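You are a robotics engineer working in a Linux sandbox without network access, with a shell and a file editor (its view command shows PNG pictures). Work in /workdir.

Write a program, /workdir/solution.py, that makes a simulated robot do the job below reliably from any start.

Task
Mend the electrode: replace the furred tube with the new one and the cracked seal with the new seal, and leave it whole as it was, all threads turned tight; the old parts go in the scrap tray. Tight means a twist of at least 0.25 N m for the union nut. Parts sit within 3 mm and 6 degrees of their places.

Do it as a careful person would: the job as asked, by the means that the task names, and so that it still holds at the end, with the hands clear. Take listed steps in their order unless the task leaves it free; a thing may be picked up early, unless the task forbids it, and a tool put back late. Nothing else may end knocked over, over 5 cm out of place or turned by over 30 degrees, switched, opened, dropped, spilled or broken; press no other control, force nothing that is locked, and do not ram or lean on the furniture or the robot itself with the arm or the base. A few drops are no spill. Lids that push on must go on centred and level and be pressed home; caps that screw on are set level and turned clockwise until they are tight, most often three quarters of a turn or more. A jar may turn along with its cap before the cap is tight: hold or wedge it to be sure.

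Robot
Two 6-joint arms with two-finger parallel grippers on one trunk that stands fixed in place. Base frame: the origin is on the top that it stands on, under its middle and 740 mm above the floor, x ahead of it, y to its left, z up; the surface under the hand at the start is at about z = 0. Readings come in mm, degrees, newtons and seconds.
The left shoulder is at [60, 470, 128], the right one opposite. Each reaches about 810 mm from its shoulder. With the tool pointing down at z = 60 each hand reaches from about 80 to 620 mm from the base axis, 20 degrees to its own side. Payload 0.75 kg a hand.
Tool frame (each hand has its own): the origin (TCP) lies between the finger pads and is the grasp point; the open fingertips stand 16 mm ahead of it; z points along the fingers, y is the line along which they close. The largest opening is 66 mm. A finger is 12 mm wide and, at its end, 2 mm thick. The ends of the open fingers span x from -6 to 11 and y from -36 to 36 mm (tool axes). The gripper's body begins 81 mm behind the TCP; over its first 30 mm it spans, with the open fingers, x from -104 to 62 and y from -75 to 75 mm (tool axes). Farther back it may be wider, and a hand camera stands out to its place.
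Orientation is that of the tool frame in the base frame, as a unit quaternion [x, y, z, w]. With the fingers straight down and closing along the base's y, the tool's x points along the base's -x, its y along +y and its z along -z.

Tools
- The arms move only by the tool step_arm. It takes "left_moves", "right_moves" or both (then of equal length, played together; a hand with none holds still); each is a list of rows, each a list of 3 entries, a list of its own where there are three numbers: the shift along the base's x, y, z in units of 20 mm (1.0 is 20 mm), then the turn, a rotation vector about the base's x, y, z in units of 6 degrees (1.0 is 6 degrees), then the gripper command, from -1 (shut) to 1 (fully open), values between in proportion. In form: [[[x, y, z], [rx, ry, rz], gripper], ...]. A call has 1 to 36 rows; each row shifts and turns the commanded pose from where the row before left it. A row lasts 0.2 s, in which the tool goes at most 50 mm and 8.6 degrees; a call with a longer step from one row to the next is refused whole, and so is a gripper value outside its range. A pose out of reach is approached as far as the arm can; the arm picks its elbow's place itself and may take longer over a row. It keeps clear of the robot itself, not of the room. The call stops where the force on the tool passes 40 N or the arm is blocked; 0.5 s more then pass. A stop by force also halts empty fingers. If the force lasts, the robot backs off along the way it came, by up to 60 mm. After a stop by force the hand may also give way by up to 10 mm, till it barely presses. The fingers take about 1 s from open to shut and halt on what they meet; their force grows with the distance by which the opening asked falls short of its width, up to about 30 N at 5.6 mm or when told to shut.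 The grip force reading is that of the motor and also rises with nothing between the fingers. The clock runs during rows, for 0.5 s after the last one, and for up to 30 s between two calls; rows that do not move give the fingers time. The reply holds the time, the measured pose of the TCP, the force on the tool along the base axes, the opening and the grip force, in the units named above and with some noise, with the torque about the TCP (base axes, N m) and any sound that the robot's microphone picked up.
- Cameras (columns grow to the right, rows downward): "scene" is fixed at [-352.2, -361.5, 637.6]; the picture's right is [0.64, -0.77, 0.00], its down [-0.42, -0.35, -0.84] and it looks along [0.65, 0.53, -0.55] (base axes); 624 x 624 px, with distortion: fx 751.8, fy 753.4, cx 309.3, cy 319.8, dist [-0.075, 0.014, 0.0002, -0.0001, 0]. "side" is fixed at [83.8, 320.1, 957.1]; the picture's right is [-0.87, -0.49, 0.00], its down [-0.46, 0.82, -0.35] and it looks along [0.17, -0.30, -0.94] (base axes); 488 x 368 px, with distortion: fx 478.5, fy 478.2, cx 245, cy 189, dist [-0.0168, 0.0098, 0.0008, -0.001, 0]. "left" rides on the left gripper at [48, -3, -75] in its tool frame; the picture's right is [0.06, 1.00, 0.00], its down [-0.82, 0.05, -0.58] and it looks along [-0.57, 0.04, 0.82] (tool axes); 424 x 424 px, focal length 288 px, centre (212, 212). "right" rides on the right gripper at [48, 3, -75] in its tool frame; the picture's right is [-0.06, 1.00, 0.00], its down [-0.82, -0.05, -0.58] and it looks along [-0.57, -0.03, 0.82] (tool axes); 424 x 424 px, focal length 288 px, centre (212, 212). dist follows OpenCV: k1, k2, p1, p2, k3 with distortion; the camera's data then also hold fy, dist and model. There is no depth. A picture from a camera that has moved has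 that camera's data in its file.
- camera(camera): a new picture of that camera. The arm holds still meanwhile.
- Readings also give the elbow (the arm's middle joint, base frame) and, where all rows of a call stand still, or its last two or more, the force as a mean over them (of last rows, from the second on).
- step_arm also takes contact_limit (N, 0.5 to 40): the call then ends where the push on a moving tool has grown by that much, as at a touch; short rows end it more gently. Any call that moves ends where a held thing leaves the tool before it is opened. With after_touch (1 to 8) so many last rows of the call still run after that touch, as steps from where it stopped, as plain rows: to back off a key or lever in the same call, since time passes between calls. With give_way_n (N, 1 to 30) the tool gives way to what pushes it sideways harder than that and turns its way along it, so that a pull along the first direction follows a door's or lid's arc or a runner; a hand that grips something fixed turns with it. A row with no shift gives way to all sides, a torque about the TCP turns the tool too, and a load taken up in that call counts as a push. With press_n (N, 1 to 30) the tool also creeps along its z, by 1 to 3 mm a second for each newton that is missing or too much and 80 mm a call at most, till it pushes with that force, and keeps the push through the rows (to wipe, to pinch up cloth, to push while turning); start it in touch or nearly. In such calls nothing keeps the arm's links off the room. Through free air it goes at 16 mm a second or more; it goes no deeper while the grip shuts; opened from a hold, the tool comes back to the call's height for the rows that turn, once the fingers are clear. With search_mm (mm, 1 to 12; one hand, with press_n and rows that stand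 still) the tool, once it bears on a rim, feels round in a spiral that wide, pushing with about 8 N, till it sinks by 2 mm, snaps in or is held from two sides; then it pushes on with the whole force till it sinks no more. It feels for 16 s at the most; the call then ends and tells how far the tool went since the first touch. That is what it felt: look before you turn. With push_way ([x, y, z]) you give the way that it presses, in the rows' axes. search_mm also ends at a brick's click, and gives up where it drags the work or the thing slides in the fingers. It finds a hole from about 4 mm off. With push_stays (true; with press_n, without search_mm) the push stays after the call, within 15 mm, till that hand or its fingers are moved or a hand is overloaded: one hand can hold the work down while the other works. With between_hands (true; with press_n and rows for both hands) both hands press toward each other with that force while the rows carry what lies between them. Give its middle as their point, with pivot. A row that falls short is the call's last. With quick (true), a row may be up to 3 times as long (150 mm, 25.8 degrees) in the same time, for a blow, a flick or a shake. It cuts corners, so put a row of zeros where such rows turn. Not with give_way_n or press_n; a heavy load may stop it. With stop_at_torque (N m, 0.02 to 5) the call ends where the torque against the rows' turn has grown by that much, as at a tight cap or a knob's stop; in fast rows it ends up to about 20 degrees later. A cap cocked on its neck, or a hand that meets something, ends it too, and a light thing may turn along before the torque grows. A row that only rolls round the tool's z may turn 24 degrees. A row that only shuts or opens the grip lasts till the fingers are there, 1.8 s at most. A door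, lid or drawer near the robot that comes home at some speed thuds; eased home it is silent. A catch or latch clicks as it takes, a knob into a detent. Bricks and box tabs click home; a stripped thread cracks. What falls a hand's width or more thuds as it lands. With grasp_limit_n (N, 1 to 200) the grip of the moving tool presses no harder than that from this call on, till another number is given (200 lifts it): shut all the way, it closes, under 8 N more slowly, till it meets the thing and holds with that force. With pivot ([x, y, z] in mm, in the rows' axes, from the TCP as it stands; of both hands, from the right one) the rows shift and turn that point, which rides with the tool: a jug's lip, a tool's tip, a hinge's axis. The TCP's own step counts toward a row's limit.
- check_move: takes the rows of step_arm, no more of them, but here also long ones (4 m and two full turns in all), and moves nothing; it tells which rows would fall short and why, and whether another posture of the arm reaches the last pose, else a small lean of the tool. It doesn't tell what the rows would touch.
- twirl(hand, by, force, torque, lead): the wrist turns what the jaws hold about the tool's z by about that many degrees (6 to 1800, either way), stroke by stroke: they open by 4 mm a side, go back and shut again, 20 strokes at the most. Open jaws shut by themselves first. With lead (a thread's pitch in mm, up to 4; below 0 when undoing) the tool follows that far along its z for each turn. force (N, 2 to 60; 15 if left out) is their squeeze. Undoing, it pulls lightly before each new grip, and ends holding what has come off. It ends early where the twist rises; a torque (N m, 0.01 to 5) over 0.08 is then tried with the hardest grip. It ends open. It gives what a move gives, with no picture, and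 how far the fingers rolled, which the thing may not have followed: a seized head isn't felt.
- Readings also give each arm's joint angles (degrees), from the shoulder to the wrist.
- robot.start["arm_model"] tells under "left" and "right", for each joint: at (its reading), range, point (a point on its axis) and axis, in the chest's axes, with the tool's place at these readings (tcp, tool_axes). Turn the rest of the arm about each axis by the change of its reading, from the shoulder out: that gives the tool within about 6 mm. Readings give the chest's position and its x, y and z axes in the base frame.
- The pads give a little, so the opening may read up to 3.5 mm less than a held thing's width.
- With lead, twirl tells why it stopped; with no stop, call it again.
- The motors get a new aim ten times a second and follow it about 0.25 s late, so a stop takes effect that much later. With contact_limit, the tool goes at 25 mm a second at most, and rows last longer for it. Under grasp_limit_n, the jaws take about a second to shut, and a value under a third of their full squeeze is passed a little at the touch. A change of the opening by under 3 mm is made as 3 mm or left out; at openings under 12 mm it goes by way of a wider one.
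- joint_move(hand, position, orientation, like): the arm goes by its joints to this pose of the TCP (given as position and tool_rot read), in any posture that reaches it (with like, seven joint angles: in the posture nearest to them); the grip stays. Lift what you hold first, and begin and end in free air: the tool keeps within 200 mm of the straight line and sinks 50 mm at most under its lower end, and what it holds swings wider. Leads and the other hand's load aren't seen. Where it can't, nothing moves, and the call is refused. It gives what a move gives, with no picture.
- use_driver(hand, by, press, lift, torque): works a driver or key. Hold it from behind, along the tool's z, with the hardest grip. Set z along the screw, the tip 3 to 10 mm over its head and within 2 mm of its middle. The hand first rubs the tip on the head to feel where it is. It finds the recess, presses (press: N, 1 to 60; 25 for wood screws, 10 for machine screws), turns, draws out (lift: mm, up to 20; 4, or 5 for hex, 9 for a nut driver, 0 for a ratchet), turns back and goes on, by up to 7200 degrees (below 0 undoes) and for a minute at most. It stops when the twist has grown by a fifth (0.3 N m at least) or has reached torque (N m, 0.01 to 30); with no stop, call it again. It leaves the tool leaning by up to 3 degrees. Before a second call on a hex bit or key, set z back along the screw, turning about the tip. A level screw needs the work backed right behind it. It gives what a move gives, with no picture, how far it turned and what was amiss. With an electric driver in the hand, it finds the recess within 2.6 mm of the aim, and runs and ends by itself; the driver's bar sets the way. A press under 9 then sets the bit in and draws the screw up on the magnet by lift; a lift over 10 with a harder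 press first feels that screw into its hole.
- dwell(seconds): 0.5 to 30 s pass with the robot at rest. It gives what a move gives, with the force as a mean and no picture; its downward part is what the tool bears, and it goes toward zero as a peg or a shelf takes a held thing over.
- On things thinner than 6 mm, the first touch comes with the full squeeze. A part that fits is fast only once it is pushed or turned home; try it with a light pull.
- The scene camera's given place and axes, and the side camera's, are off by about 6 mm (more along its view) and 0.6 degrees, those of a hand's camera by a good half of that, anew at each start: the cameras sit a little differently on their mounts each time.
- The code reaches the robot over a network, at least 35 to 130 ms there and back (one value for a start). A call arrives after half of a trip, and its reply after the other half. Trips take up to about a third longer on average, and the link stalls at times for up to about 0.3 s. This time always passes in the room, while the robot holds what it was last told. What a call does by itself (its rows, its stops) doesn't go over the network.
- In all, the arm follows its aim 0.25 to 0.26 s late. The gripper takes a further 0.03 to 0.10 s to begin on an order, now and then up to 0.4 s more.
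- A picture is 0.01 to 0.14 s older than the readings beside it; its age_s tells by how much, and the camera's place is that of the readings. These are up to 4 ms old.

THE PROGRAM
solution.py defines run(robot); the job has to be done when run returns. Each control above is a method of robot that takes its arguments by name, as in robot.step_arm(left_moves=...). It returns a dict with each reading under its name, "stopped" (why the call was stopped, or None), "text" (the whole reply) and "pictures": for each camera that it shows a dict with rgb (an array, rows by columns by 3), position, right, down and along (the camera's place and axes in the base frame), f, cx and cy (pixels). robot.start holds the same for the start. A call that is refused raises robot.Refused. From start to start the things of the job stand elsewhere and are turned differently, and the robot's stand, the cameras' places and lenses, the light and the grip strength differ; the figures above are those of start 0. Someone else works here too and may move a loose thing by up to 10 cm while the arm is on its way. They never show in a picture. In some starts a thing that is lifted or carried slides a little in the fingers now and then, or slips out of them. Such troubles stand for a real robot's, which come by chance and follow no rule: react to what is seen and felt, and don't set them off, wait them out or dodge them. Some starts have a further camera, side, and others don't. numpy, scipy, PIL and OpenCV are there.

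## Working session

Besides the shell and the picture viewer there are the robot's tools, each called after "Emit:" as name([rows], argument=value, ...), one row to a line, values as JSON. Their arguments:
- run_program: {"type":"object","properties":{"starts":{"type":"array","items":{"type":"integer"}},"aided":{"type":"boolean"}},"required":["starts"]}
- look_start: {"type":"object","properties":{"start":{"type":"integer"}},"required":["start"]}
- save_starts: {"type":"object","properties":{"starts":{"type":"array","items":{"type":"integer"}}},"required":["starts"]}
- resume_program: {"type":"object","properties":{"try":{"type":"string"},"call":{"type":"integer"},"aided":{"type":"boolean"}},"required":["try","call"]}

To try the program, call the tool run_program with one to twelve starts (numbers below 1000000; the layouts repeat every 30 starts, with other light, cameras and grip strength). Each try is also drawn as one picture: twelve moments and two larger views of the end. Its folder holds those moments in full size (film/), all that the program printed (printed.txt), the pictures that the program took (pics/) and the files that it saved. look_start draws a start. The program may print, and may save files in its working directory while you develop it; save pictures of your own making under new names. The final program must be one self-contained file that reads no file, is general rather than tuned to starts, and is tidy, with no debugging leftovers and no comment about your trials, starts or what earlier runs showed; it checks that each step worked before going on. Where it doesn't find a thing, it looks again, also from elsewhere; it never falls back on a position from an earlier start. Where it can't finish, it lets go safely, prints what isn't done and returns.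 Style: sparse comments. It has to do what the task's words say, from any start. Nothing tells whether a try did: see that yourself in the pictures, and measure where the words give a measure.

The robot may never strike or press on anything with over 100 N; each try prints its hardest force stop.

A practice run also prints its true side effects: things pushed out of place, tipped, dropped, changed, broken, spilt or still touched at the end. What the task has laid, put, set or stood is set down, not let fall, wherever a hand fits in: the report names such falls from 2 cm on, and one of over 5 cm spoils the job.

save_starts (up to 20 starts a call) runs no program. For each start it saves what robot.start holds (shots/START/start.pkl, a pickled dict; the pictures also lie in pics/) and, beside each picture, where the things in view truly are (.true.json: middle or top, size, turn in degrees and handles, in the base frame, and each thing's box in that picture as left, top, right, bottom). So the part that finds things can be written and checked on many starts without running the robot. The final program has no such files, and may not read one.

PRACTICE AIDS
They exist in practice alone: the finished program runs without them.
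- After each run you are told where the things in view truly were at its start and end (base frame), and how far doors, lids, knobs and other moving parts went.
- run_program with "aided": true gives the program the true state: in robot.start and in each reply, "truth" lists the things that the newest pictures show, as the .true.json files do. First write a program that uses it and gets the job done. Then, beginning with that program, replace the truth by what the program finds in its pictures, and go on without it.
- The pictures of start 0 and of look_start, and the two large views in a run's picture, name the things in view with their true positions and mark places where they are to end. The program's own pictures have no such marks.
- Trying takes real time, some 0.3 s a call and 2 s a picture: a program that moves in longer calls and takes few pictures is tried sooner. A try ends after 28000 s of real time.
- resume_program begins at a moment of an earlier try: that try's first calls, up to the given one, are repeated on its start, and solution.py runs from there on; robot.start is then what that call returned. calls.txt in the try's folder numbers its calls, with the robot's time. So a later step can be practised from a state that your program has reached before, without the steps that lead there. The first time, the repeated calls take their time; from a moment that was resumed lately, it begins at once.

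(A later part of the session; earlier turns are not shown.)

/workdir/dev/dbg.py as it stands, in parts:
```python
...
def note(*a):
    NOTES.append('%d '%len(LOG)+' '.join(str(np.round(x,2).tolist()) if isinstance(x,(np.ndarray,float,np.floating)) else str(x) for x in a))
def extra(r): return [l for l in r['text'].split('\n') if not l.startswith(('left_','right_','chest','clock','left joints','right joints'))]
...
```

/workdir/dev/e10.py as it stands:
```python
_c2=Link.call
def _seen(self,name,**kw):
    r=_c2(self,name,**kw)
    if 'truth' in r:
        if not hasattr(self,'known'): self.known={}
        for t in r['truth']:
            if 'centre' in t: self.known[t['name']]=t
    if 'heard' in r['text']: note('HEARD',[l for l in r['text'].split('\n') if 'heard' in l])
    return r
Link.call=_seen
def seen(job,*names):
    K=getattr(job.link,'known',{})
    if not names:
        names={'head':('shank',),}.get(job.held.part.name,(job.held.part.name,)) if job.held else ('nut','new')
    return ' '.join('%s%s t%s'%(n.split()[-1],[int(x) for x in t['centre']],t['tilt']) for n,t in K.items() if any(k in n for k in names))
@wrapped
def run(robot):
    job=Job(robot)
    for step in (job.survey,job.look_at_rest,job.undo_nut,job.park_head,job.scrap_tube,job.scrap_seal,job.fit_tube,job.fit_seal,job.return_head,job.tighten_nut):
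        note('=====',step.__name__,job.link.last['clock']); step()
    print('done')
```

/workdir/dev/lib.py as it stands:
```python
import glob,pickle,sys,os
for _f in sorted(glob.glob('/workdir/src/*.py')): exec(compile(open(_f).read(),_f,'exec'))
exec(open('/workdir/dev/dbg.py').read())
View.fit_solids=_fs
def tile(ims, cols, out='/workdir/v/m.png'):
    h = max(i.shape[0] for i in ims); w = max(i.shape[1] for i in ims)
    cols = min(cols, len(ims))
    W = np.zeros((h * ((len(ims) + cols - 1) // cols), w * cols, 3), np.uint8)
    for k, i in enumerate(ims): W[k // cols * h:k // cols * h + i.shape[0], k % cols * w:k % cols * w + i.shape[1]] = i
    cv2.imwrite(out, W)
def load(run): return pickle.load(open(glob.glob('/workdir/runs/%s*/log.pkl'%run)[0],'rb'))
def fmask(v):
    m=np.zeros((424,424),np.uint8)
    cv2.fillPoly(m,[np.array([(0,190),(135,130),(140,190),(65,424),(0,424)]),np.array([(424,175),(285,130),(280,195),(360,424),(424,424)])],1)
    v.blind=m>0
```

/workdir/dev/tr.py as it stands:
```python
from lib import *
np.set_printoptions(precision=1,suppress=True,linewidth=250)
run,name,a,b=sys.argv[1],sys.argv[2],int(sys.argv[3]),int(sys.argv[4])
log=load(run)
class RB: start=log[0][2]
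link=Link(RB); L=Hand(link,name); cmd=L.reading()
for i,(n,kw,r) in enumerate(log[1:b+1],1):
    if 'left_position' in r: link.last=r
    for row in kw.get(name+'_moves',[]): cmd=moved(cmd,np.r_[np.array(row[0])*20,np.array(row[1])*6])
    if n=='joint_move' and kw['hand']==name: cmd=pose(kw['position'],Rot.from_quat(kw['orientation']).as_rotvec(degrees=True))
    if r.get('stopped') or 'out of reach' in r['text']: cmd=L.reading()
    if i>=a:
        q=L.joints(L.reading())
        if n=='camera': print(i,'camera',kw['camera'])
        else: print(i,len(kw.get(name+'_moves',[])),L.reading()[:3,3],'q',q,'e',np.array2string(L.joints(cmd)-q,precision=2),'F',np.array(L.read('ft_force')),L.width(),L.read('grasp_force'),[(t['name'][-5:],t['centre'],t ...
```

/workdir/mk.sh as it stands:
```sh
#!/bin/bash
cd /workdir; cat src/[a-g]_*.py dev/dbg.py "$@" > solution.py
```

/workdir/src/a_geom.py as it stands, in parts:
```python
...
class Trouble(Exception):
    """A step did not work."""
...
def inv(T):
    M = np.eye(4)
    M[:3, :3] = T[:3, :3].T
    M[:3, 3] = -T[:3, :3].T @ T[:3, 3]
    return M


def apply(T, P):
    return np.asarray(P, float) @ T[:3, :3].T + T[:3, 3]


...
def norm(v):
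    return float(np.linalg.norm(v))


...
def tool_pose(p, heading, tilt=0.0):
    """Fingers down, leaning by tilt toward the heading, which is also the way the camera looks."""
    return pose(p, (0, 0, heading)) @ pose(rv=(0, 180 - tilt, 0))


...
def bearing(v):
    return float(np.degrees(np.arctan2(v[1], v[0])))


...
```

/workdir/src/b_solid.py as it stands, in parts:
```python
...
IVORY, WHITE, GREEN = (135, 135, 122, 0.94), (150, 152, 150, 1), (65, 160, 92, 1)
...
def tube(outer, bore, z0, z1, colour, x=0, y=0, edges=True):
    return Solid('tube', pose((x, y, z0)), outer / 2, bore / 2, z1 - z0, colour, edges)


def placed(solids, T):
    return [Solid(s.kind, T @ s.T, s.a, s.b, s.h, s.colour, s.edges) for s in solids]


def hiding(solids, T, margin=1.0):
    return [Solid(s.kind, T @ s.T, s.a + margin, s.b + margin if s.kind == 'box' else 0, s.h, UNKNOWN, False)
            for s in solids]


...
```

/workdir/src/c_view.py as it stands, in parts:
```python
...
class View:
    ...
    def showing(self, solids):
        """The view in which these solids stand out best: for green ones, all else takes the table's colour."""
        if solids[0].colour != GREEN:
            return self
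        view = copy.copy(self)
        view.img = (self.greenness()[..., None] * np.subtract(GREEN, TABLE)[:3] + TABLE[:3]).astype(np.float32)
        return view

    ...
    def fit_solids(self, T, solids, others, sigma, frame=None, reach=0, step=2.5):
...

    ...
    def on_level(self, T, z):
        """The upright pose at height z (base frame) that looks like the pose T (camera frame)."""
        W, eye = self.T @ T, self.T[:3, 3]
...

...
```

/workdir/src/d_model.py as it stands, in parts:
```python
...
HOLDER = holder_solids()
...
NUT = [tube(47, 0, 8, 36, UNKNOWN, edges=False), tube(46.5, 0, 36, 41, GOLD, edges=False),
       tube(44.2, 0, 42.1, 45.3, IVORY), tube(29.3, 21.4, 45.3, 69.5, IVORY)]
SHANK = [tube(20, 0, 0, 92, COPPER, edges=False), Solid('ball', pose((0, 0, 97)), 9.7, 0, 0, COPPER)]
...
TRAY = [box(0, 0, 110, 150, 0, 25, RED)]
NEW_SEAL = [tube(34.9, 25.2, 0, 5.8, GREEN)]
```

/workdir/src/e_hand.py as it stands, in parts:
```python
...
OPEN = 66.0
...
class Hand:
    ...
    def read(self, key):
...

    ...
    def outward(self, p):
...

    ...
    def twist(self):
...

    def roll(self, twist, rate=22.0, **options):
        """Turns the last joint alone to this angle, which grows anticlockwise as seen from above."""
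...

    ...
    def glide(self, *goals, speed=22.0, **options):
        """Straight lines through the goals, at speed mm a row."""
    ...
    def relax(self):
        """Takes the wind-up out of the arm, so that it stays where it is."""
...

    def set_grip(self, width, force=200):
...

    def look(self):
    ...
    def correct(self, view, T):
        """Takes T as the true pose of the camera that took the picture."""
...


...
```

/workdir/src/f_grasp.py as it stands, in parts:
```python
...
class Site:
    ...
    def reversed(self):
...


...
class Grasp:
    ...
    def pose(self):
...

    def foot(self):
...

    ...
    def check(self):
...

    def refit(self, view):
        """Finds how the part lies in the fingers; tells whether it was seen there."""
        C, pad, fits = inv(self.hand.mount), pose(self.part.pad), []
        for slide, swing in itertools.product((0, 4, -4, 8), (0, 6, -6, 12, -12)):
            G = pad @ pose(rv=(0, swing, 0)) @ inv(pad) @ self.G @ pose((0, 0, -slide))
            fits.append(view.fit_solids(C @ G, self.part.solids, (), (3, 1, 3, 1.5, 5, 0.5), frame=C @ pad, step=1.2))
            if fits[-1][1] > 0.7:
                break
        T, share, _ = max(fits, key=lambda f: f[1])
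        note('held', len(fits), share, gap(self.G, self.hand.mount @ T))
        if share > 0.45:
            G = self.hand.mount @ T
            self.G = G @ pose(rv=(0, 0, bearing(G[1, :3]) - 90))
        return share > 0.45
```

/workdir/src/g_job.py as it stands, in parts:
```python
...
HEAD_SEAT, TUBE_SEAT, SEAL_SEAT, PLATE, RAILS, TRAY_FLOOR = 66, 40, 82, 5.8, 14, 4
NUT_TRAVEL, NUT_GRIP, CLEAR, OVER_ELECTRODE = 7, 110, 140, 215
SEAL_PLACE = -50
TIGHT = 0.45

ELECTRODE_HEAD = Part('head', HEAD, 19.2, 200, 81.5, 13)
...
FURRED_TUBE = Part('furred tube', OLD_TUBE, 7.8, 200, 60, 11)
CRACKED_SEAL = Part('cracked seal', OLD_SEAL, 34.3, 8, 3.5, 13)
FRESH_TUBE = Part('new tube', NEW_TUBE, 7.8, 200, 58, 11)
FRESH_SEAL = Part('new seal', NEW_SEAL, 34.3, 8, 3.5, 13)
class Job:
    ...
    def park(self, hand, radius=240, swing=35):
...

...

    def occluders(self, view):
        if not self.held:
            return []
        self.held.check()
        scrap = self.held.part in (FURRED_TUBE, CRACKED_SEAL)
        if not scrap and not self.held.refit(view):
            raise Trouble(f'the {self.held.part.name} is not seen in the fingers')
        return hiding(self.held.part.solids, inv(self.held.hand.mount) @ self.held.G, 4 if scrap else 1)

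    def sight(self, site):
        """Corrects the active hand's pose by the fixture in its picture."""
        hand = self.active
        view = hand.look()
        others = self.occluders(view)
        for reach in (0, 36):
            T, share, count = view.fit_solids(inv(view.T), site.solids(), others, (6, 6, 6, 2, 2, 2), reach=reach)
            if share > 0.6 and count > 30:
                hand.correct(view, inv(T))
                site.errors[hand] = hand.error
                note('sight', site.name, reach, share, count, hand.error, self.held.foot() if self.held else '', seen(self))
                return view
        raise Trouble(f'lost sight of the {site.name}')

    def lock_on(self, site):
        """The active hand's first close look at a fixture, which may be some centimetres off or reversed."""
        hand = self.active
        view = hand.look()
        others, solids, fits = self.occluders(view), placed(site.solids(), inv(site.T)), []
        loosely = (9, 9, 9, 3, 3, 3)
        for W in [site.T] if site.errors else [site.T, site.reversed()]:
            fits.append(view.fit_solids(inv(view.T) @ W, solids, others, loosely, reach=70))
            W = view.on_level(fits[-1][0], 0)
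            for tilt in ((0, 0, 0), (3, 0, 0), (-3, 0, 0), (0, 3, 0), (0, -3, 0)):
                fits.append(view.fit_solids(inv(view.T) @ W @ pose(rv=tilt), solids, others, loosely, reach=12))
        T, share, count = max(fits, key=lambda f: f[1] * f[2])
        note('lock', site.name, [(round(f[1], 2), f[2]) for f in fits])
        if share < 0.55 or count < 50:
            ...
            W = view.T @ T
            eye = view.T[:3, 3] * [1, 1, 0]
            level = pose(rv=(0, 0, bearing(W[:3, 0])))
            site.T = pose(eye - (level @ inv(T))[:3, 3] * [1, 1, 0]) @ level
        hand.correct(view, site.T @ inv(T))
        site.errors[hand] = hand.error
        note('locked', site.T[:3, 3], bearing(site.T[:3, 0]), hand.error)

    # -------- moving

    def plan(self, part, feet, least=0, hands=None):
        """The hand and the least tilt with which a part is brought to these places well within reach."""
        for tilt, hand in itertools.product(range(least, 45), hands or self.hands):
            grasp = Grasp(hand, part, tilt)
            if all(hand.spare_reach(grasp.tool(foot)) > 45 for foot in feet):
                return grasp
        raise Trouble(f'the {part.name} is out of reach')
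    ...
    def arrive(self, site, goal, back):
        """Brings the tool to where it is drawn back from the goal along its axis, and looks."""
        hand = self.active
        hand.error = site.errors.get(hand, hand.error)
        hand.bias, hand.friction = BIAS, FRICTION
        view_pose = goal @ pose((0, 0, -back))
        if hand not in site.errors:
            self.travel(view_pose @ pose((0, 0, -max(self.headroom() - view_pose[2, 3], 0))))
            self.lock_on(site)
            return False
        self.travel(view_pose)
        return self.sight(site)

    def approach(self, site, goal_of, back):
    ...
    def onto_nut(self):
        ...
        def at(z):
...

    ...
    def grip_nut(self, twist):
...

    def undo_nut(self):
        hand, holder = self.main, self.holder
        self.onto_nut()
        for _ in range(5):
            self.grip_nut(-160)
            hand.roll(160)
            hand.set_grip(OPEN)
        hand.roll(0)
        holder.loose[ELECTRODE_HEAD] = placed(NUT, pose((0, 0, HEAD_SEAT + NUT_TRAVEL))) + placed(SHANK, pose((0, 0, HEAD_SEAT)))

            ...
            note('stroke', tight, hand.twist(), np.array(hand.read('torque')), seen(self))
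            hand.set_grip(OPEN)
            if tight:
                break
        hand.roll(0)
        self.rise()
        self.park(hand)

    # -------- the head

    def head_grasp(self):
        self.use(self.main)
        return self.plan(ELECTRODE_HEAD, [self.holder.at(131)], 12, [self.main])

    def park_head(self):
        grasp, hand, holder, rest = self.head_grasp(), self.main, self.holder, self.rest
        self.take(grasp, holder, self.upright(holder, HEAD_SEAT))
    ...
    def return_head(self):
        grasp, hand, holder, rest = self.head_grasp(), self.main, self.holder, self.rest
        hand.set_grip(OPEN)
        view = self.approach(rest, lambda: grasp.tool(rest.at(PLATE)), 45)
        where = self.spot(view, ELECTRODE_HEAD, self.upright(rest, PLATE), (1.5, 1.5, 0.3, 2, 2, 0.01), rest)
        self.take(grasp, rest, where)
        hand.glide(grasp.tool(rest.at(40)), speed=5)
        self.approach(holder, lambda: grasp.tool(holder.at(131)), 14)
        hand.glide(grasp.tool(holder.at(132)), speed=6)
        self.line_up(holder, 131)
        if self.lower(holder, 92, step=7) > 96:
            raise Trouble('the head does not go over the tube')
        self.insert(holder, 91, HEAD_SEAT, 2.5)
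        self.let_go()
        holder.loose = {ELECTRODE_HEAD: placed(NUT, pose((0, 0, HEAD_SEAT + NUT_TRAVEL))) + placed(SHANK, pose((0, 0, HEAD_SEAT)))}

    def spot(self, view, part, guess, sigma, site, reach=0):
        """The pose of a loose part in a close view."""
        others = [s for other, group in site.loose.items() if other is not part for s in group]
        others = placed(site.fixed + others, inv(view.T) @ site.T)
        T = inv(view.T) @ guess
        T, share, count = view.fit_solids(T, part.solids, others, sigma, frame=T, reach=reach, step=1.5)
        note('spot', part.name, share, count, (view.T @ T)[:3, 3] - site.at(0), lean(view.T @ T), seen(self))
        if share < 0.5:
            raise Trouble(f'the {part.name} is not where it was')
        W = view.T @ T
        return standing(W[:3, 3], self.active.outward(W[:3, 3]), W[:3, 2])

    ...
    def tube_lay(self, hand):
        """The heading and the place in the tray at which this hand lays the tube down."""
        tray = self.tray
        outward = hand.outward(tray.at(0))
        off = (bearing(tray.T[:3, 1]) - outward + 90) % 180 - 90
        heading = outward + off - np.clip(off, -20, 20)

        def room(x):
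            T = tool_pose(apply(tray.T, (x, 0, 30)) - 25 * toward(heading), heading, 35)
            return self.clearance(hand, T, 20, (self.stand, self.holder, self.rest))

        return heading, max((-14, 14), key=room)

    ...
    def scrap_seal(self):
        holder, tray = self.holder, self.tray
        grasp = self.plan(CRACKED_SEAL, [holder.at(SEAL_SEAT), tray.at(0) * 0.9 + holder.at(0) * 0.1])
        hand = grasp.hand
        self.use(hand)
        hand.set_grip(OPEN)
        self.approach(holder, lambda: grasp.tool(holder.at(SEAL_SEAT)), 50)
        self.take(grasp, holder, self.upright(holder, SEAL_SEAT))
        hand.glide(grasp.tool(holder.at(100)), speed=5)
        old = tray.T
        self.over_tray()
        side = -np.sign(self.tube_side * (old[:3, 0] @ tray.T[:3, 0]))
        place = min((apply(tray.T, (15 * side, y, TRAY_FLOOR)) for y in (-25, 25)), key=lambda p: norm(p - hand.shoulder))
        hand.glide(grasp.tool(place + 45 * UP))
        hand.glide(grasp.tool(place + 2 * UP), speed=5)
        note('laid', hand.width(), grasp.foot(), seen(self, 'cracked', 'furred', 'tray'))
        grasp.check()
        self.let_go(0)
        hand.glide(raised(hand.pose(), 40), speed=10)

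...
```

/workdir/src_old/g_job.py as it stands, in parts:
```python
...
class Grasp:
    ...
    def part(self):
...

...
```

```bash
cd /workdir; python - <<'E'
p='src/d_model.py'; s=open(p).read()
s=s.replace("NEW_SEAL = [tube(34.9, 25.2, 0, 5.8, GREEN)]","NEW_SEAL = [tube(34.7, 25.7, 0.6, 5.4, GREEN)]"); open(p,'w').write(s)

p='src/f_grasp.py'; s=open(p).read()
s=s.replace("    def refit(self, view):","    def refit(self, view, others):")
s=s.replace("C, pad, fits = inv(self.hand.mount), pose(self.part.pad), []","C, pad, fits = inv(self.hand.mount), pose(self.part.pad), []\n        view = view.showing(self.part.solids)")
s=s.replace("self.part.solids, (), (3, 1, 3, 1.5, 5, 0.5)","self.part.solids, others, (3, 1, 3, 1.5, 5, 0.5)")
open(p,'w').write(s)

p='src/g_job.py'; s=open(p).read()
a=s.index("    def occluders(self, view):"); b=s.index("    # -------- moving")
s=s[:a]+'''    def occluders(self, view):
        """Finds the held part in the picture, and gives what it hides."""
        if not self.held:
            return []
        self.held.check()
        scrap = self.held.part in (FURRED_TUBE, CRACKED_SEAL)
        through = self.holder.loose.get(FRESH_TUBE, []) if self.held.part is FRESH_SEAL else []
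        if not scrap and not self.held.refit(view, placed(through, inv(view.T) @ self.holder.T)):
            raise Trouble(f'the {self.held.part.name} is not seen in the fingers')
        return hiding(self.held.part.solids, inv(self.held.hand.mount) @ self.held.G, 4 if scrap else 1)

    def sight(self, site):
        """Corrects the active hand's pose by the fixture in its picture; a first close look also places the fixture."""
        hand = self.active
        view = hand.look()
        others, solids = self.occluders(view), placed(site.solids(), inv(site.T))
        fits, loosely = [view.fit_solids(inv(view.T) @ site.T, solids, others, (6, 6, 6, 2, 2, 2))], (9, 9, 9, 3, 3, 3)
        if hand not in site.errors or fits[0][1] < 0.7:
            for W in [site.T] if site.errors else [site.T, site.reversed()]:
                fits.append(view.fit_solids(inv(view.T) @ W, solids, others, loosely, reach=70))
                W = view.on_level(fits[-1][0], 0)
                for tilt in ((0, 0, 0), (3, 0, 0), (-3, 0, 0), (0, 3, 0), (0, -3, 0)):
                    fits.append(view.fit_solids(inv(view.T) @ W @ pose(rv=tilt), solids, others, loosely, reach=12))
        T, share, count = max(fits, key=lambda f: f[1] * f[2] * (1.2 if f is fits[0] and hand in site.errors else 1))
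        if share < 0.5 or count < 25:
            note('lost', [(round(f[1], 2), f[2]) for f in fits])
            raise Trouble(f'lost sight of the {site.name}')
        if not site.errors:
            eye, level = view.T[:3, 3] * [1, 1, 0], pose(rv=(0, 0, bearing((view.T @ T)[:3, 0])))
            site.T = pose(eye - (level @ inv(T))[:3, 3] * [1, 1, 0]) @ level
        hand.correct(view, site.T @ inv(T))
        site.errors[hand] = hand.error
        note('sight', site.name, len(fits), share, count, hand.error, self.held.foot() - site.at(0) if self.held else '', seen(self))
        return view

'''+s[b:]
s=s.replace("            self.lock_on(site)\n","            self.sight(site)\n")
s=s.replace("        T, share, count = view.fit_solids(T, part.solids, others, sigma, frame=T, reach=reach, step=1.5)",
"        others = hiding(others, np.eye(4), 0) if part is FRESH_SEAL and site is self.holder else others\n        T, share, count = view.showing(part.solids).fit_solids(T, part.solids, others, sigma, frame=T, reach=reach, step=1.5)")
s=s.replace('''        others = [s for other, group in site.loose.items() if other is not part for s in group]
        others = placed(site.fixed + others, inv(view.T) @ site.T)
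''','''        others = [s for other, group in site.loose.items() if other is not part for s in group]
        others = placed(others if part is FRESH_SEAL else site.fixed + others, inv(view.T) @ site.T)
''').replace("        others = hiding(others, np.eye(4), 0) if part is FRESH_SEAL and site is self.holder else others\n","")
a=s.index("    def undo_nut(self):"); b=s.index("    # -------- the head")
s=s[:a]+'''    def place_nut(self, rise):
        self.holder.loose = {ELECTRODE_HEAD: placed(NUT, pose((0, 0, HEAD_SEAT + rise))) + placed(SHANK, pose((0, 0, HEAD_SEAT)))}

    def nut_rise(self, expected):
        """Looks how far the nut stands above its tight place."""
        hand, holder = self.main, self.holder
        hand.roll(0)
        hand.glide(tool_pose(holder.at(140), hand.outward(holder.at(0)), 12), speed=10)
        self.place_nut(expected)
        view = self.sight(holder)
        fits = []
        for rise in (0, 2.5, 5, 7):
            T = inv(view.T) @ holder.T @ pose((0, 0, HEAD_SEAT + rise))
            others = placed(HOLDER + placed(SHANK, pose((0, 0, HEAD_SEAT))), inv(view.T) @ holder.T)
            fits.append(view.fit_solids(T, NUT, others, (0.2, 0.2, 4, 0.2, 0.2, 0.01), frame=T, step=1.2))
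        rise = (view.T @ max(fits, key=lambda f: f[1])[0])[2, 3] - HEAD_SEAT
        note('nut', rise, [round(f[1], 2) for f in fits], seen(self, 'nut'))
        self.place_nut(rise)
        return rise

    def undo_nut(self):
        hand = self.main
        self.onto_nut()
        for _ in range(5):
            self.grip_nut(-160)
            hand.roll(160)
            hand.set_grip(OPEN)
        self.nut_rise(NUT_TRAVEL)

    def tighten_nut(self):
        hand = self.main
        self.onto_nut()
        for stroke in range(8):
            self.grip_nut(160)
            stopped = hand.roll(-140, 22 if stroke < 3 else 12, stop_at_torque=0.25)
            note('stroke', stopped, hand.twist(), np.array(hand.read('torque')), extra(self.link.last), seen(self, 'nut'))
            for _ in range(5 * stopped):
                if hand.read('torque')[2] < TIGHT:
                    hand.roll(hand.twist() - 6)
                    note('nip', hand.twist(), np.array(hand.read('torque')), np.array(hand.read('ft_force')), extra(self.link.last))
            tight = hand.read('torque')[2] >= TIGHT
            hand.relax()
            hand.set_grip(OPEN)
            if tight:
                break
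        self.nut_rise(0)
        self.rise()
        self.park(hand)

'''+s[b:]
s=s.replace("        holder.loose = {ELECTRODE_HEAD: placed(NUT, pose((0, 0, HEAD_SEAT + NUT_TRAVEL))) + placed(SHANK, pose((0, 0, HEAD_SEAT)))}\n\n    def spot","        self.place_nut(NUT_TRAVEL)\n\n    def spot")
s=s.replace("TIGHT = 0.45","TIGHT = 0.42")
s=s.replace("apply(tray.T, (15 * side, y, TRAY_FLOOR)) for y in (-25, 25)","apply(tray.T, (9 * side, y, TRAY_FLOOR)) for y in (-20, 20)")
s=s.replace("return heading, max((-14, 14), key=room)","return heading, max((-16, 16), key=room)")
open(p,'w').write(s)

p='dev/e10.py'; s=open(p).read()
s=s.replace('''            if 'centre' in t: self.known[t['name']]=t
''','''            if 'centre' in t:
                o=self.known.get(t['name']); self.known[t['name']]=t
                hands=[np.array(self.last[h+'_position']) for h in ('left','right')]
                if o and norm(np.subtract(o['centre'],t['centre']))>9 and min(norm(h-t['centre']) for h in hands)>(130 if any(k in t['name'] for k in ('nut','shank','guard','collar')) else 70):
                    note('MOVED',t['name'],o['centre'],'->',t['centre'],t['tilt'],'hands',hands[0],hands[1])
''')
open(p,'w').write(s)
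E
grep -n "lock_on" src/*.py; ./mk.sh dev/e10.py
```

```text
(no output)
```

Emit:
run_program(starts=[1,2,5,8,10,13], aided=true)

```text
start 1: the program ran to its end; ended at 182 s after 126 calls; force stops 0; side effects: none; picture: runs/022_start1/film.png
truly, at the start (base frame, mm): new tube middle [140.0, -12.0, 49.0], turned -90.0 degrees; new seal middle [147.0, -51.0, 14.0], turned -93.0 degrees; electrode shank middle [160.0, 150.0, 113.0], turned -90.0 degrees; spatter guard middle [160.0, 150.0, 122.0], turned -90.0 degrees; union nut middle [160.0, 150.0, 91.0], turned -90.0 degrees; electrode tip middle [160.0, 150.0, 162.0], turned -90.0 degrees; scrap tray top [270.0, -50.0, 4.0], turned -90.0 degrees; leaflet middle [483.0, 190.0, 133.0], turned -89.0 degrees; electrode holder middle [160.0, 150.0, 43.0], turned -90.0 degrees
truly, at the end (base frame, mm): new tube middle [140.0, -12.0, 49.0], turned -90.0 degrees; new seal middle [147.0, -51.0, 14.0], turned -93.0 degrees; electrode shank middle [250.0, 382.0, 53.0], turned -43.0 degrees; spatter guard middle [250.0, 382.0, 62.0], turned 108.0 degrees; union nut middle [250.0, 382.0, 31.0], turned 108.0 degrees; electrode tip middle [250.0, 382.0, 102.0], turned -43.0 degrees; furred tube middle [280.0, -55.0, 8.0], turned -159.0 degrees; cracked seal middle [262.0, -37.0, 13.0], turned -79.0 degrees; scrap tray top [271.0, -53.0, 4.0], turned -90.0 degrees; scrap tray middle [271.0, -53.0, 13.0], turned -90.0 degrees; electrode holder middle [160.0, 150.0, 43.0], turned -90.0 degrees; leaflet middle [483.0, 190.0, 133.0], turned -89.0 degrees
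                                 ~~~~^^
  File "solution.py", line 1192, in fit_tube
    self.approach(stand, lambda: grasp.tool(stand.at(PLATE)), 60)
    ~~~~~~~~~~~~~^^^^^^^^^^^^^^^^^^^^^^^^^^^^^^^^^^^^^^^^^^^^^^^^
  File "solution.py", line 911, in approach
    while not (view := self.arrive(site, goal_of(), back)):
                       ~~~~~~~~~~~^^^^^^^^^^^^^^^^^^^^^^^
  File "solution.py", line 905, in arrive
    self.sight(site)
    ~~~~~~~~~~^^^^^^
  File "solution.py", line 852, in sight
    raise Trouble(f'lost sight of the {site.name}')
<run_path>.Trouble: lost sight of the stand

start 2: the program ran to its end; ended at 267 s after 195 calls; force stops 0; side effects: none; picture: runs/022_start2/film.png
truly, at the start (base frame, mm): new tube middle [290.0, -12.0, 49.0], turned -90.0 degrees; new seal middle [290.0, -60.0, 17.0], turned -90.0 degrees; electrode shank middle [310.0, 150.0, 113.0], turned -90.0 degrees; spatter guard middle [310.0, 150.0, 122.0], turned -90.0 degrees; union nut middle [310.0, 150.0, 91.0], turned -90.0 degrees; electrode tip middle [310.0, 150.0, 162.0], turned -90.0 degrees; scrap tray top [420.0, -50.0, 4.0], turned -90.0 degrees; electrode holder middle [310.0, 150.0, 43.0], turned -90.0 degrees; leaflet middle [562.0, 279.0, 133.0], turned -96.0 degrees; scrap tray middle [420.0, -50.0, 13.0], turned -90.0 degrees
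truly, at the end (base frame, mm): new tube middle [310.0, 150.0, 83.0], turned -73.0 degrees; new seal middle [289.0, -61.0, 17.0], turned -91.0 degrees; electrode shank middle [400.0, 383.0, 53.0], turned -51.0 degrees; spatter guard middle [400.0, 382.0, 62.0], turned 93.0 degrees; union nut middle [400.0, 383.0, 31.0], turned 93.0 degrees; electrode tip middle [400.0, 383.0, 102.0], turned -51.0 degrees; furred tube middle [445.0, -50.0, 8.0], turned 21.0 degrees; cracked seal middle [422.0, -30.0, 12.0], turned -89.0 degrees; scrap tray top [422.0, -54.0, 4.0], turned -90.0 degrees; scrap tray middle [422.0, -54.0, 13.0], turned -90.0 degrees; electrode holder middle [310.0, 150.0, 43.0], turned -90.0 degrees; leaflet middle [562.0, 279.0, 133.0], turned -96.0 degrees
peed=6)
    ~~~~~~~~~~^^^^^^^^^^^^^^^^^^^^^^^^^^^^^^^^^^
  File "solution.py", line 571, in glide
    return self.send(aims, **options)
           ~~~~~~~~~^^^^^^^^^^^^^^^^^
  File "solution.py", line 526, in send
    return self.play(rows + [[[0, 0, 0], [0, 0, 0], grip]] * still, **options)
           ~~~~~~~~~^^^^^^^^^^^^^^^^^^^^^^^^^^^^^^^^^^^^^^^^^^^^^^^^^^^^^^^^^^
  File "solution.py", line 552, in play
    raise Trouble(reply['stopped'] or 'a place is out of reach')
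<run_path>.Trouble: stopped in row 3 (left hand): the held thing left the tool; the commanded pose is now the measured one

start 5: the program ran to its end; ended at 394 s after 319 calls; force stops 0; side effects: none; picture: runs/022_start5/film.png
truly, at the start (base frame, mm): new tube middle [240.0, -12.0, 49.0], turned -90.0 degrees; new seal middle [240.0, -62.0, 17.0], turned -90.0 degrees; electrode shank middle [260.0, 150.0, 113.0], turned -90.0 degrees; spatter guard middle [260.0, 150.0, 122.0], turned -90.0 degrees; union nut middle [260.0, 150.0, 91.0], turned -90.0 degrees; electrode tip middle [260.0, 150.0, 162.0], turned -90.0 degrees; scrap tray top [351.0, 21.0, 4.0], turned -87.0 degrees; electrode holder middle [260.0, 150.0, 43.0], turned -90.0 degrees; leaflet middle [560.0, 118.0, 133.0], turned -92.0 degrees
truly, at the end (base frame, mm): new tube middle [260.0, 150.0, 83.0], turned -75.0 degrees; new seal middle [260.0, 150.0, 85.0], turned -75.0 degrees; electrode shank middle [260.0, 150.0, 113.0], turned -90.0 degrees; spatter guard middle [260.0, 150.0, 121.0], turned -131.0 degrees; union nut middle [260.0, 150.0, 90.0], turned -131.0 degrees; electrode tip middle [260.0, 150.0, 162.0], turned -90.0 degrees; furred tube middle [342.0, 17.0, 8.0], turned -158.0 degrees; cracked seal middle [367.0, 33.0, 7.0], turned -88.0 degrees; scrap tray top [355.0, 16.0, 4.0], turned -86.0 degrees; electrode holder middle [260.0, 150.0, 43.0], turned -90.0 degrees; leaflet middle [560.0, 118.0, 133.0], turned -92.0 degrees
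done

start 8: the program ran to its end; ended at 376 s after 279 calls; force stops 0; side effects: none; picture: runs/022_start8/film.png
truly, at the start (base frame, mm): new tube middle [240.0, -62.0, 49.0], turned -90.0 degrees; new seal middle [240.0, -112.0, 17.0], turned -90.0 degrees; electrode shank middle [260.0, 100.0, 113.0], turned -90.0 degrees; spatter guard middle [260.0, 100.0, 122.0], turned -90.0 degrees; union nut middle [260.0, 100.0, 91.0], turned -90.0 degrees; electrode tip middle [260.0, 100.0, 162.0], turned -90.0 degrees; scrap tray top [337.0, -70.0, 4.0], turned -83.0 degrees; electrode holder middle [260.0, 100.0, 43.0], turned -90.0 degrees; scrap tray middle [337.0, -70.0, 13.0], turned -83.0 degrees; leaflet middle [525.0, 255.0, 133.0], turned -77.0 degrees
truly, at the end (base frame, mm): new tube middle [260.0, 100.0, 83.0], turned -80.0 degrees; new seal middle [260.0, 100.0, 85.0], turned -75.0 degrees; electrode shank middle [260.0, 100.0, 113.0], turned -91.0 degrees; spatter guard middle [260.0, 100.0, 121.0], turned -126.0 degrees; union nut middle [260.0, 100.0, 90.0], turned -126.0 degrees; electrode tip middle [260.0, 100.0, 162.0], turned -91.0 degrees; furred tube middle [356.0, -69.0, 8.0], turned 27.0 degrees; cracked seal middle [334.0, -55.0, 12.0], turned -90.0 degrees; scrap tray top [339.0, -76.0, 4.0], turned -84.0 degrees; leaflet middle [525.0, 255.0, 133.0], turned -77.0 degrees; electrode holder middle [260.0, 100.0, 43.0], turned -90.0 degrees; scrap tray middle [339.0, -76.0, 13.0], turned -84.0 degrees
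done

start 10: the program ran to its end; ended at 396 s after 350 calls; force stops 0; side effects: el shank is still touched; el tip is still touched; picture: runs/022_start10/film.png
truly, at the start (base frame, mm): new tube middle [140.0, -12.0, 49.0], turned -90.0 degrees; new seal middle [140.0, -62.0, 17.0], turned -90.0 degrees; electrode shank middle [160.0, 150.0, 113.0], turned -90.0 degrees; spatter guard middle [160.0, 150.0, 122.0], turned -90.0 degrees; union nut middle [160.0, 150.0, 91.0], turned -90.0 degrees; electrode tip middle [160.0, 150.0, 162.0], turned -90.0 degrees; scrap tray top [270.0, -50.0, 4.0], turned -90.0 degrees; leaflet middle [375.0, 268.0, 133.0], turned -94.0 degrees; electrode holder middle [160.0, 150.0, 43.0], turned -90.0 degrees
truly, at the end (base frame, mm): new tube middle [157.0, 151.0, 84.0], turned -87.0 degrees; new seal middle [159.0, 150.0, 85.0], turned -90.0 degrees; electrode shank middle [153.0, 152.0, 132.0], turned -87.0 degrees; spatter guard middle [152.0, 152.0, 141.0], turned 61.0 degrees; union nut middle [154.0, 151.0, 110.0], turned 61.0 degrees; electrode tip middle [150.0, 153.0, 181.0], turned -87.0 degrees; cracked seal middle [259.0, -35.0, 7.0], turned -85.0 degrees; scrap tray top [273.0, -52.0, 4.0], turned -90.0 degrees; electrode holder middle [160.0, 150.0, 43.0], turned -89.0 degrees; leaflet middle [375.0, 268.0, 133.0], turned -94.0 degrees; scrap tray middle [273.0, -52.0, 13.0], turned -90.0 degrees
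Traceback (most recent call last):
  File "solution.py", line 1261, in run
    try: f(robot)
         ~^^^^^^^
  File "solution.py", line 1289, in run
    note('=====',step.__name__,job.link.last['clock']); step()
                                                        ~~~~^^
  File "solution.py", line 1091, in return_head
    self.insert(holder, 91, HEAD_SEAT, 2.5)
    ~~~~~~~~~~~^^^^^^^^^^^^^^^^^^^^^^^^^^^^
  File "solution.py", line 970, in insert
    raise Trouble(f'the {grasp.part.name} does not go into the {site.name}')
<run_path>.Trouble: the head does not go into the holder

start 13: the program ran to its end; ended at 377 s after 280 calls; force stops 0; side effects: none; picture: runs/022_start13/film.png
truly, at the start (base frame, mm): new tube middle [190.0, -112.0, 49.0], turned -90.0 degrees; new seal middle [190.0, -162.0, 17.0], turned -90.0 degrees; electrode shank middle [210.0, 50.0, 113.0], turned -90.0 degrees; spatter guard middle [210.0, 50.0, 122.0], turned -90.0 degrees; union nut middle [210.0, 50.0, 91.0], turned -90.0 degrees; electrode tip middle [210.0, 50.0, 162.0], turned -90.0 degrees; scrap tray top [320.0, -150.0, 4.0], turned -90.0 degrees; electrode holder middle [210.0, 50.0, 43.0], turned -90.0 degrees; leaflet middle [441.0, 176.0, 133.0], turned -84.0 degrees; scrap tray middle [320.0, -150.0, 13.0], turned -90.0 degrees
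truly, at the end (base frame, mm): new tube middle [210.0, 50.0, 83.0], turned -89.0 degrees; new seal middle [210.0, 50.0, 85.0], turned -76.0 degrees; electrode shank middle [210.0, 49.0, 113.0], turned -89.0 degrees; spatter guard middle [210.0, 50.0, 121.0], turned -135.0 degrees; union nut middle [210.0, 50.0, 90.0], turned -135.0 degrees; electrode tip middle [210.0, 49.0, 162.0], turned -89.0 degrees; furred tube middle [340.0, -140.0, 8.0], turned -19.0 degrees; cracked seal middle [324.0, -162.0, 13.0], turned -115.0 degrees; scrap tray top [322.0, -146.0, 4.0], turned -90.0 degrees; leaflet middle [441.0, 176.0, 133.0], turned -84.0 degrees; scrap tray middle [322.0, -146.0, 13.0], turned -90.0 degrees; electrode holder middle [210.0, 50.0, 43.0], turned -90.0 degrees
done
```

```bash
cd /workdir; cat > sm.sh <<'E'
#!/bin/bash
# brief of runs with this number
for d in /workdir/runs/$1_*; do echo "--- $(basename $d)"; grep -v '^ ' $d/notes.txt | grep -E "HEARD|MOVED|STOP|Trouble|Error|lost|nut [-0-9]|nip|stroke True|spot new seal|RETRY${2:+|$2}" | cut -c1-${3:-190}; grep '=====' $d/notes.txt | tail -1; done
E
chmod +x sm.sh; ./sm.sh 022
```

```text
--- 022_start1
14 ===== undo_nut 15.1
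52 nut 6.83 [0.27, 0.87, 0.88, 0.88] nut[160, 150, 98] t0
126 lost [(0.14, 28), (0.11, 20), (0.07, 14), (0.05, 10), (0.13, 24), (0.09, 20), (0.1, 18), (0.04, 10), (0.05, 12), (0.05, 11), (0.03, 7), (0.03, 8), (0.05, 13)]
<run_path>.Trouble: lost sight of the stand
    note('=====',step.__name__,job.link.last['clock']); step()
--- 022_start10
14 ===== undo_nut 14.8
49 nut 6.82 [0.29, 0.95, 0.95, 0.95] nut[160, 150, 98] t0
164 spot new seal 0.89 120 [2.45, -53.75, 7.65] 4.33 tube[160, 150, 83] t0 seal[140, -62, 17] t0 nut[251, 382, 31] t0
191 spot new seal 0.85 83 [-0.17, -0.36, 82.52] 0.73 tube[160, 150, 83] t0 seal[160, 150, 85] t0 nut[251, 382, 31] t0
<run_path>.Trouble: the head does not go into the holder
    note('=====',step.__name__,job.link.last['clock']); step()
--- 022_start13
14 ===== undo_nut 15.6
55 nut 6.87 [0.27, 0.87, 0.87, 0.87] nut[210, 50, 98] t0
168 spot new seal 0.96 129 [-0.09, -50.1, 15.17] 0.52 tube[210, 50, 83] t0 seal[190, -162, 17] t0 nut[299, 282, 31] t0
195 spot new seal 0.88 84 [0.37, -0.06, 82.23] 2.28 tube[210, 50, 83] t0 seal[210, 50, 85] t0 nut[299, 282, 31] t0
233 ===== tighten_nut 299.5
272 STOP step_arm stopped in row 9 (left hand): the torque grew by the amount asked; the commanded pose is now the measured one
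272 stroke True 81.9 [-0.38, 0.02, -0.31] ['stopped in row 9 (left hand): the torque grew by the amount asked; the commanded pose is now the measured one'] nut[210, 49, 91] t0
273 nip 79.2 [-0.28, -0.19, 0.5] [-2.7, 5.2, -0.2] []
278 nut -0.11 [0.95, 0.95, 0.95, 0.95] nut[210, 50, 90] t0
233 ===== tighten_nut 299.5
--- 022_start2
14 ===== undo_nut 16.1
56 nut 6.86 [0.35, 0.85, 0.85, 0.85] nut[310, 150, 98] t0
188 spot new seal 0.93 125 [1.69, -47.98, 15.14] 0.28 tube[310, 150, 83] t0 seal[290, -60, 17] t0 nut[400, 383, 31] t0
195 STOP step_arm stopped in row 3 (left hand): the held thing left the tool; the commanded pose is now the measured one
<run_path>.Trouble: stopped in row 3 (left hand): the held thing left the tool; the commanded pose is now the measured one
    note('=====',step.__name__,job.link.last['clock']); step()
--- 022_start5
14 ===== undo_nut 14.7
51 nut 6.93 [0.31, 0.76, 0.77, 0.77] nut[260, 150, 98] t0
184 spot new seal 0.81 108 [-1.02, -50.2, 13.8] 0.28 tube[260, 150, 83] t0 seal[240, -62, 17] t0 nut[351, 382, 31] t0
216 spot new seal 0.87 83 [0.38, -0.18, 82.5] 0.56 tube[260, 150, 83] t0 seal[261, 150, 85] t0 nut[351, 382, 31] t0
271 ===== tighten_nut 318.9
311 STOP step_arm stopped in row 9 (left hand): the torque grew by the amount asked; the commanded pose is now the measured one
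311 stroke True 74.3 [0.02, 0.23, -0.37] ['stopped in row 9 (left hand): the torque grew by the amount asked; the commanded pose is now the measured one'] nut[263, 149, 91] t2
312 nip 71.8 [-0.22, -0.22, 0.43] [-5.0, 2.9, 0.0] []
317 nut -0.07 [0.86, 0.86, 0.85, 0.85] nut[260, 150, 90] t0
271 ===== tighten_nut 318.9
--- 022_start8
22 ===== undo_nut 25.3
61 nut 6.79 [0.28, 0.24, 0.72, 0.73] nut[260, 100, 98] t0
173 spot new seal 0.87 115 [-0.71, -48.4, 17.85] 1.4 tube[260, 100, 83] t0 seal[240, -112, 17] t0 nut[350, 332, 31] t0
199 spot new seal 0.86 82 [0.21, -0.75, 82.6] 0.89 tube[260, 100, 83] t0 seal[261, 99, 85] t0 nut[350, 332, 31] t0
237 ===== tighten_nut 303.4
271 STOP step_arm stopped in row 9 (left hand): the torque grew by the amount asked; the commanded pose is now the measured one
271 stroke True 81.9 [-0.12, 0.13, -0.46] ['stopped in row 9 (left hand): the torque grew by the amount asked; the commanded pose is now the measured one'] nut[260, 99, 91] t1
272 nip 80.4 [0.02, -0.11, 0.5] [0.9, -2.2, 4.1] []
277 nut 0.06 [0.92, 0.92, 0.92, 0.92] nut[260, 100, 90] t0
237 ===== tighten_nut 303.4
```

```bash
cd /workdir; head -12 runs/022_start1/notes.txt | cut -c1-200; echo; grep -v '^ ' runs/022_start2/notes.txt | sed -n '/== fit_seal/,$p' | cut -c1-200; echo; grep -v '^ ' runs/022_start10/notes.txt | sed -n '/== return_head/,$p' | cut -c1-150 | head -60; cd dev; python tr.py 022_start2 left 188 195 "new seal" | cut -c1-250
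```

```text
0 ===== survey 0.0
6 find holder 0.73
6 find stand 0.76
6 find tray 0.81
6 find rest 0.29
6 find rest 0.89
8 ===== look_at_rest 8.9
11 sight rest 13 0.91 290 [2.0, 2.79, 0.71, 2.56, -1.82, -0.04]  tube[140, -12, 49] t0 seal[147, -51, 14] t19 nut[160, 150, 91] t0
14 sight rest 1 0.86 347 [-1.28, 1.56, 0.13, 2.66, -2.5, -0.77]  tube[140, -12, 49] t0 seal[147, -51, 14] t19 nut[160, 150, 91] t0
14 ===== undo_nut 15.1
18 sight holder 13 0.99 137 [0.78, -1.48, -3.37, 0.36, -4.05, -0.65]  tube[140, -12, 49] t0 seal[147, -51, 14] t19 nut[160, 150, 91] t0
20 sight holder 1 0.95 261 [0.12, -0.54, -3.31, 0.42, -3.91, -0.88]  tube[140, -12, 49] t0 seal[147, -51, 14] t19 nut[160, 150, 91] t0

184 ===== fit_seal 250.8
188 sight stand 1 0.96 73 [0.41, -0.7, 0.93, -0.58, 1.88, 1.07]  tube[310, 150, 83] t0 seal[290, -60, 17] t0 nut[400, 383, 31] t0
188 spot new seal 0.93 125 [1.69, -47.98, 15.14] 0.28 tube[310, 150, 83] t0 seal[290, -60, 17] t0 nut[400, 383, 31] t0
190 sight stand 1 0.91 43 [0.55, -1.85, 1.76, -0.37, 1.72, 1.25]  tube[310, 150, 83] t0 seal[290, -60, 17] t0 nut[400, 383, 31] t0
192 take new seal [-0.32, 0.87, -0.33, -0.34, -0.22, -0.16]
194 took 32.8 6.2 [-1.44, 2.03, -4.22, -0.1, -0.12, -0.52] tube[310, 150, 83] t0 seal[290, -60, 18] t3 nut[400, 383, 31] t0
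195 STOP step_arm stopped in row 3 (left hand): the held thing left the tool; the commanded pose is now the measured one
195 Traceback (most recent call last):
<run_path>.Trouble: stopped in row 3 (left hand): the held thing left the tool; the commanded pose is now the measured one


191 ===== return_head 261.6
196 sight rest 1 0.89 255 [-0.92, -1.48, -1.94, -0.2, 1.6, 0.46]  tube[160, 150, 83] t0 seal[160, 150, 85] t0 nut[251, 382, 31] t0
196 spot head 0.92 114 [1.28, -0.78, 5.72] 0.9 tube[160, 150, 83] t0 seal[160, 150, 85] t0 nut[251, 382, 31] t0
198 sight rest 1 0.91 228 [-0.81, -1.06, -1.96, -0.06, 1.5, 0.65]  tube[160, 150, 83] t0 seal[160, 150, 85] t0 nut[251, 382, 31] t0
203 take head [0.59, -0.81, 0.39, 0.32, -0.06, 0.17]
206 took 19.4 31.2 [1.01, -1.44, 0.19, 0.18, -0.14, 0.27] tube[160, 150, 83] t0 seal[160, 150, 85] t0 nut[251, 382, 31] t1
210 held 1 0.92 [-0.35, -0.56, 0.58, 0.14, 0.07, 0.0]
210 sight holder 1 0.81 57 [-0.11, 0.67, -0.92, 0.96, 0.63, 0.35] [-5.08, 5.11, 142.43] shank[156, 155, 190] t0
222 held 1 0.91 [-0.07, -0.0, -0.03, 0.01, -0.1, -0.0]
222 sight holder 7 0.84 62 [3.48, 1.39, -2.18, 0.5, 1.25, 0.1] [2.52, -1.96, 129.36] shank[161, 149, 178] t1
226 held 1 0.89 [0.03, -0.04, 0.03, 0.04, 0.03, -0.0]
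226 sight holder 1 0.83 57 [2.74, 0.79, -1.37, 0.8, 1.23, 0.37] [-0.39, -0.57, 131.8] shank[159, 150, 179] t1
227 lower [-1.25, 2.09, 123.89] 0.4 [1.6, -5.6, 1.0] shank[158, 152, 171] t0
228 lower [-1.21, 1.72, 115.89] 0.25 [-1.3, -1.8, 1.3] shank[158, 152, 164] t0
229 lower [-1.07, 1.66, 106.9] 0.15 [-1.1, 0.3, 2.3] shank[158, 152, 154] t1
230 lower [-0.83, 2.66, 97.49] 0.47 [0.6, 0.1, 1.1] shank[159, 153, 145] t1
231 lower [-0.63, 2.66, 90.09] 0.47 [0.5, -1.0, 1.2] shank[158, 153, 138] t1
233 held 1 0.92 [-0.05, 0.12, -0.05, -0.13, -0.05, 0.0]
233 sight holder 1 0.84 59 [2.56, 1.43, -0.8, 0.75, 1.34, 0.52] [-0.73, 2.05, 90.22] shank[158, 152, 137] t0
235 held 1 0.91 [0.05, 0.06, 0.07, -0.1, 0.07, 0.0]
235 sight holder 1 0.79 66 [6.12, 1.53, -0.61, 0.79, 2.28, 0.56] [1.51, -0.02, 90.95] shank[159, 150, 138] t1
238 held 1 0.92 [0.01, -0.04, 0.0, 0.06, 0.0, -0.0]
238 sight holder 1 0.85 64 [7.96, 1.45, -0.62, 0.85, 2.91, 0.61] [0.87, 0.48, 90.64] shank[157, 150, 137] t1
239 lower [0.38, 1.1, 85.42] 0.24 [4.4, -12.5, 2.8] shank[156, 151, 132] t2
240 lower [1.03, -2.55, 85.55] 0.67 [2.8, -9.0, 12.5] shank[156, 150, 132] t2
241 lower [1.68, -4.61, 85.07] 1.09 [3.9, -6.7, 17.7] shank[156, 149, 132] t3
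243 held 1 0.93 [0.26, 0.13, -0.29, -0.08, 0.18, 0.0]
243 sight holder 1 0.9 60 [7.05, 1.22, -0.37, 1.05, 2.8, 0.66] [-0.57, 2.55, 89.69] shank[155, 152, 136] t2
249 held 1 0.92 [-0.27, 0.05, 0.11, -0.07, -0.19, 0.0]
249 sight holder 1 0.82 63 [5.43, 0.47, -1.14, 1.19, 2.16, 0.55] [-0.86, -0.58, 89.39] shank[155, 150, 136] t3
250 lower [-1.46, 0.89, 84.98] 0.31 [1.3, -7.8, 0.3] shank[156, 152, 132] t2
251 lower [-0.4, -2.5, 84.91] 0.6 [2.7, -6.6, 13.5] shank[156, 150, 132] t1
252 lower [0.18, -4.47, 84.64] 1.25 [2.2, -6.9, 17.0] shank[157, 150, 132] t2
254 held 1 0.91 [0.48, -0.02, -0.32, 0.11, 0.35, -0.0]
254 sight holder 1 0.85 61 [5.22, 0.83, -0.35, 1.04, 2.15, 0.58] [-1.74, 1.75, 89.09] shank[156, 152, 135] t1
257 held 1 0.92 [-0.03, -0.0, -0.0, -0.0, -0.04, 0.0]
257 sight holder 1 0.74 62 [6.88, 0.26, -0.48, 1.37, 2.76, 0.71] [0.75, -1.03, 88.96] shank[157, 150, 135] t2
258 lower [-0.44, -1.58, 85.87] 0.16 [4.5, -10.4, 6.1] shank[156, 150, 132] t2
259 lower [0.75, -4.64, 85.81] 1.05 [2.7, -7.6, 14.4] shank[156, 149, 132] t2
260 lower [0.58, -4.78, 85.81] 1.03 [1.1, -4.6, 16.0] shank[156, 149, 132] t2
262 held 1 0.92 [-0.97, 0.01, 0.3, -0.13, -0.57, 0.0]
262 sight holder 1 0.87 60 [6.65, 0.83, -0.13, 1.26, 2.8, 0.71] [-0.21, 2.46, 86.41] shank[156, 153, 133] t2
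267 held 1 0.92 [-0.07, -0.05, -0.0, 0.07, -0.08, -0.0]
267 sight holder 1 0.8 65 [9.38, 0.6, -0.28, 1.42, 3.52, 0.57] [2.49, 0.96, 89.79] shank[157, 152, 136] t3
269 held 1 0.92 [0.01, 0.03, -0.07, -0.03, -0.0, 0.0]
269 sight holder 1 0.82 66 [10.68, -0.26, -0.38, 1.69, 3.95, 0.51] [2.03, 0.43, 89.75] shank[156, 152, 136] t3
271 held 1 0.92 [-0.0, -0.0, 0.01, 0.02, -0.01, -0.0]
271 sight holder 1 0.8 60 [12.14, -0.45, -0.04, 1.85, 4.37, 0.74] [1.67, 1.1, 89.88] shank[155, 152, 136] t3
272 lower [1.56, 1.02, 86.49] 0.44 [4.1, -13.8, 2.2] shank[154, 153, 133] t4
273 lower [2.26, -1.08, 86.4] 0.79 [0.3, 2.0, 10.0] shank[154, 152, 133] t4
274 lower [2.77, -3.73, 86.43] 1.3 [2.3, -6.5, 17.4] shank[155, 151, 132] t4
276 held 1 0.93 [-0.82, 0.54, 0.27, -0.36, -0.54, 0.01]
276 sight holder 1 0.81 63 [11.96, -0.78, 0.64, 2.05, 4.46, 0.72] [0.16, 0.94, 90.45] shank[152, 153, 136] t5
287 held 1 0.92 [-0.42, 0.11, -0.0, -0.08, -0.31, 0.0]
287 sight holder 1 0.74 64 [12.67, -0.3, 0.77, 1.87, 4.7, 0.8] [0.06, -0.25, 90.97] shank[152, 152, 136] t5
298 held 1 0.94 [-0.45, 0.17, 0.01, -0.11, -0.38, 0.0]
298 sight holder 1 0.82 70 [14.4, -0.64, 0.94, 2.04, 5.31, 0.77] [0.74, -0.55, 91.2] shank[152, 152, 136] t5
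309 held 1 0.93 [-0.51, 0.42, 0.09, -0.34, -0.34, 0.01]
309 sight holder 1 0.87 78 [16.85, -0.25, 1.46, 1.83, 6.13, 0.8] [1.38, -0.16, 91.82] shank[151, 152, 136] t6
310 lower [2.38, -0.76, 87.99] 0.85 [2.4, 10.5, -6.4] shank[151, 151, 133] t6
188 camera left
189 6 [289.5 -67.4  38.9] q [67.4 45.9 55.2 -1.7 69.4 -0.1] e [-0.01 -0.7   0.93 -0.   -1.05 -0.05] F [ 2.  -3.7  5. ] 66.1 0.1 [(' seal', [290.0, -60.0, 17.0], 0)]  
190 camera left
191 3 [288.8 -66.5  28.4] q [67.2 45.9 57.3 -1.1 66.9 -0.4] e [-0.07 -2.3   0.72 -0.18 -0.92 -0.26] F [  5.7 -15.8  -0.8] 50.0 0.2 [(' seal', [290.0, -60.0, 17.0], 0)]  
192 1 [289.5 -66.7  30.6] q [67.3 45.9 56.9 -1.4 67.4 -0.4] e [-0.03 -0.82 -0.92 -0.11  0.34 -0.01] F [-5.5 14.3 -4. ] 50.0 0.1 [(' seal', [290.0, -60.0, 17.0], 0)]  
193 1 [289.7 -66.9  31. ] q [67.3 46.  56.7 -1.3 67.5 -0.5] e [ 0.01 -0.84 -0.33  0.01 -0.16  0.08] F [-3.8 11.2  0.3] 50.0 0.1 [(' seal', [290.0, -60.0, 17.0], 0)]  
194 3 [290.6 -67.8  34.5] q [67.2 45.9 56.3 -1.4 67.8 -0.1] e [ 0.04 -0.73  0.12  0.08 -0.47 -0.32] F [ 1.5 -2.2  6.7] 32.8 6.2 [(' seal', [290.0, -60.0, 18.0], 3)]  
195 4 [290.4 -68.9  45.7] q [67.2 45.9 53.9 -1.2 70.5 -0. ] e [0. 0. 0. 0. 0. 0.] F [ 3.5 -7.5  2.3] 9.4 0.1 [(' seal', [289.0, -61.0, 17.0], 0)] stopped in row 3 (left hand): the held thing left the tool; the commanded pose is now the measured one [
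```

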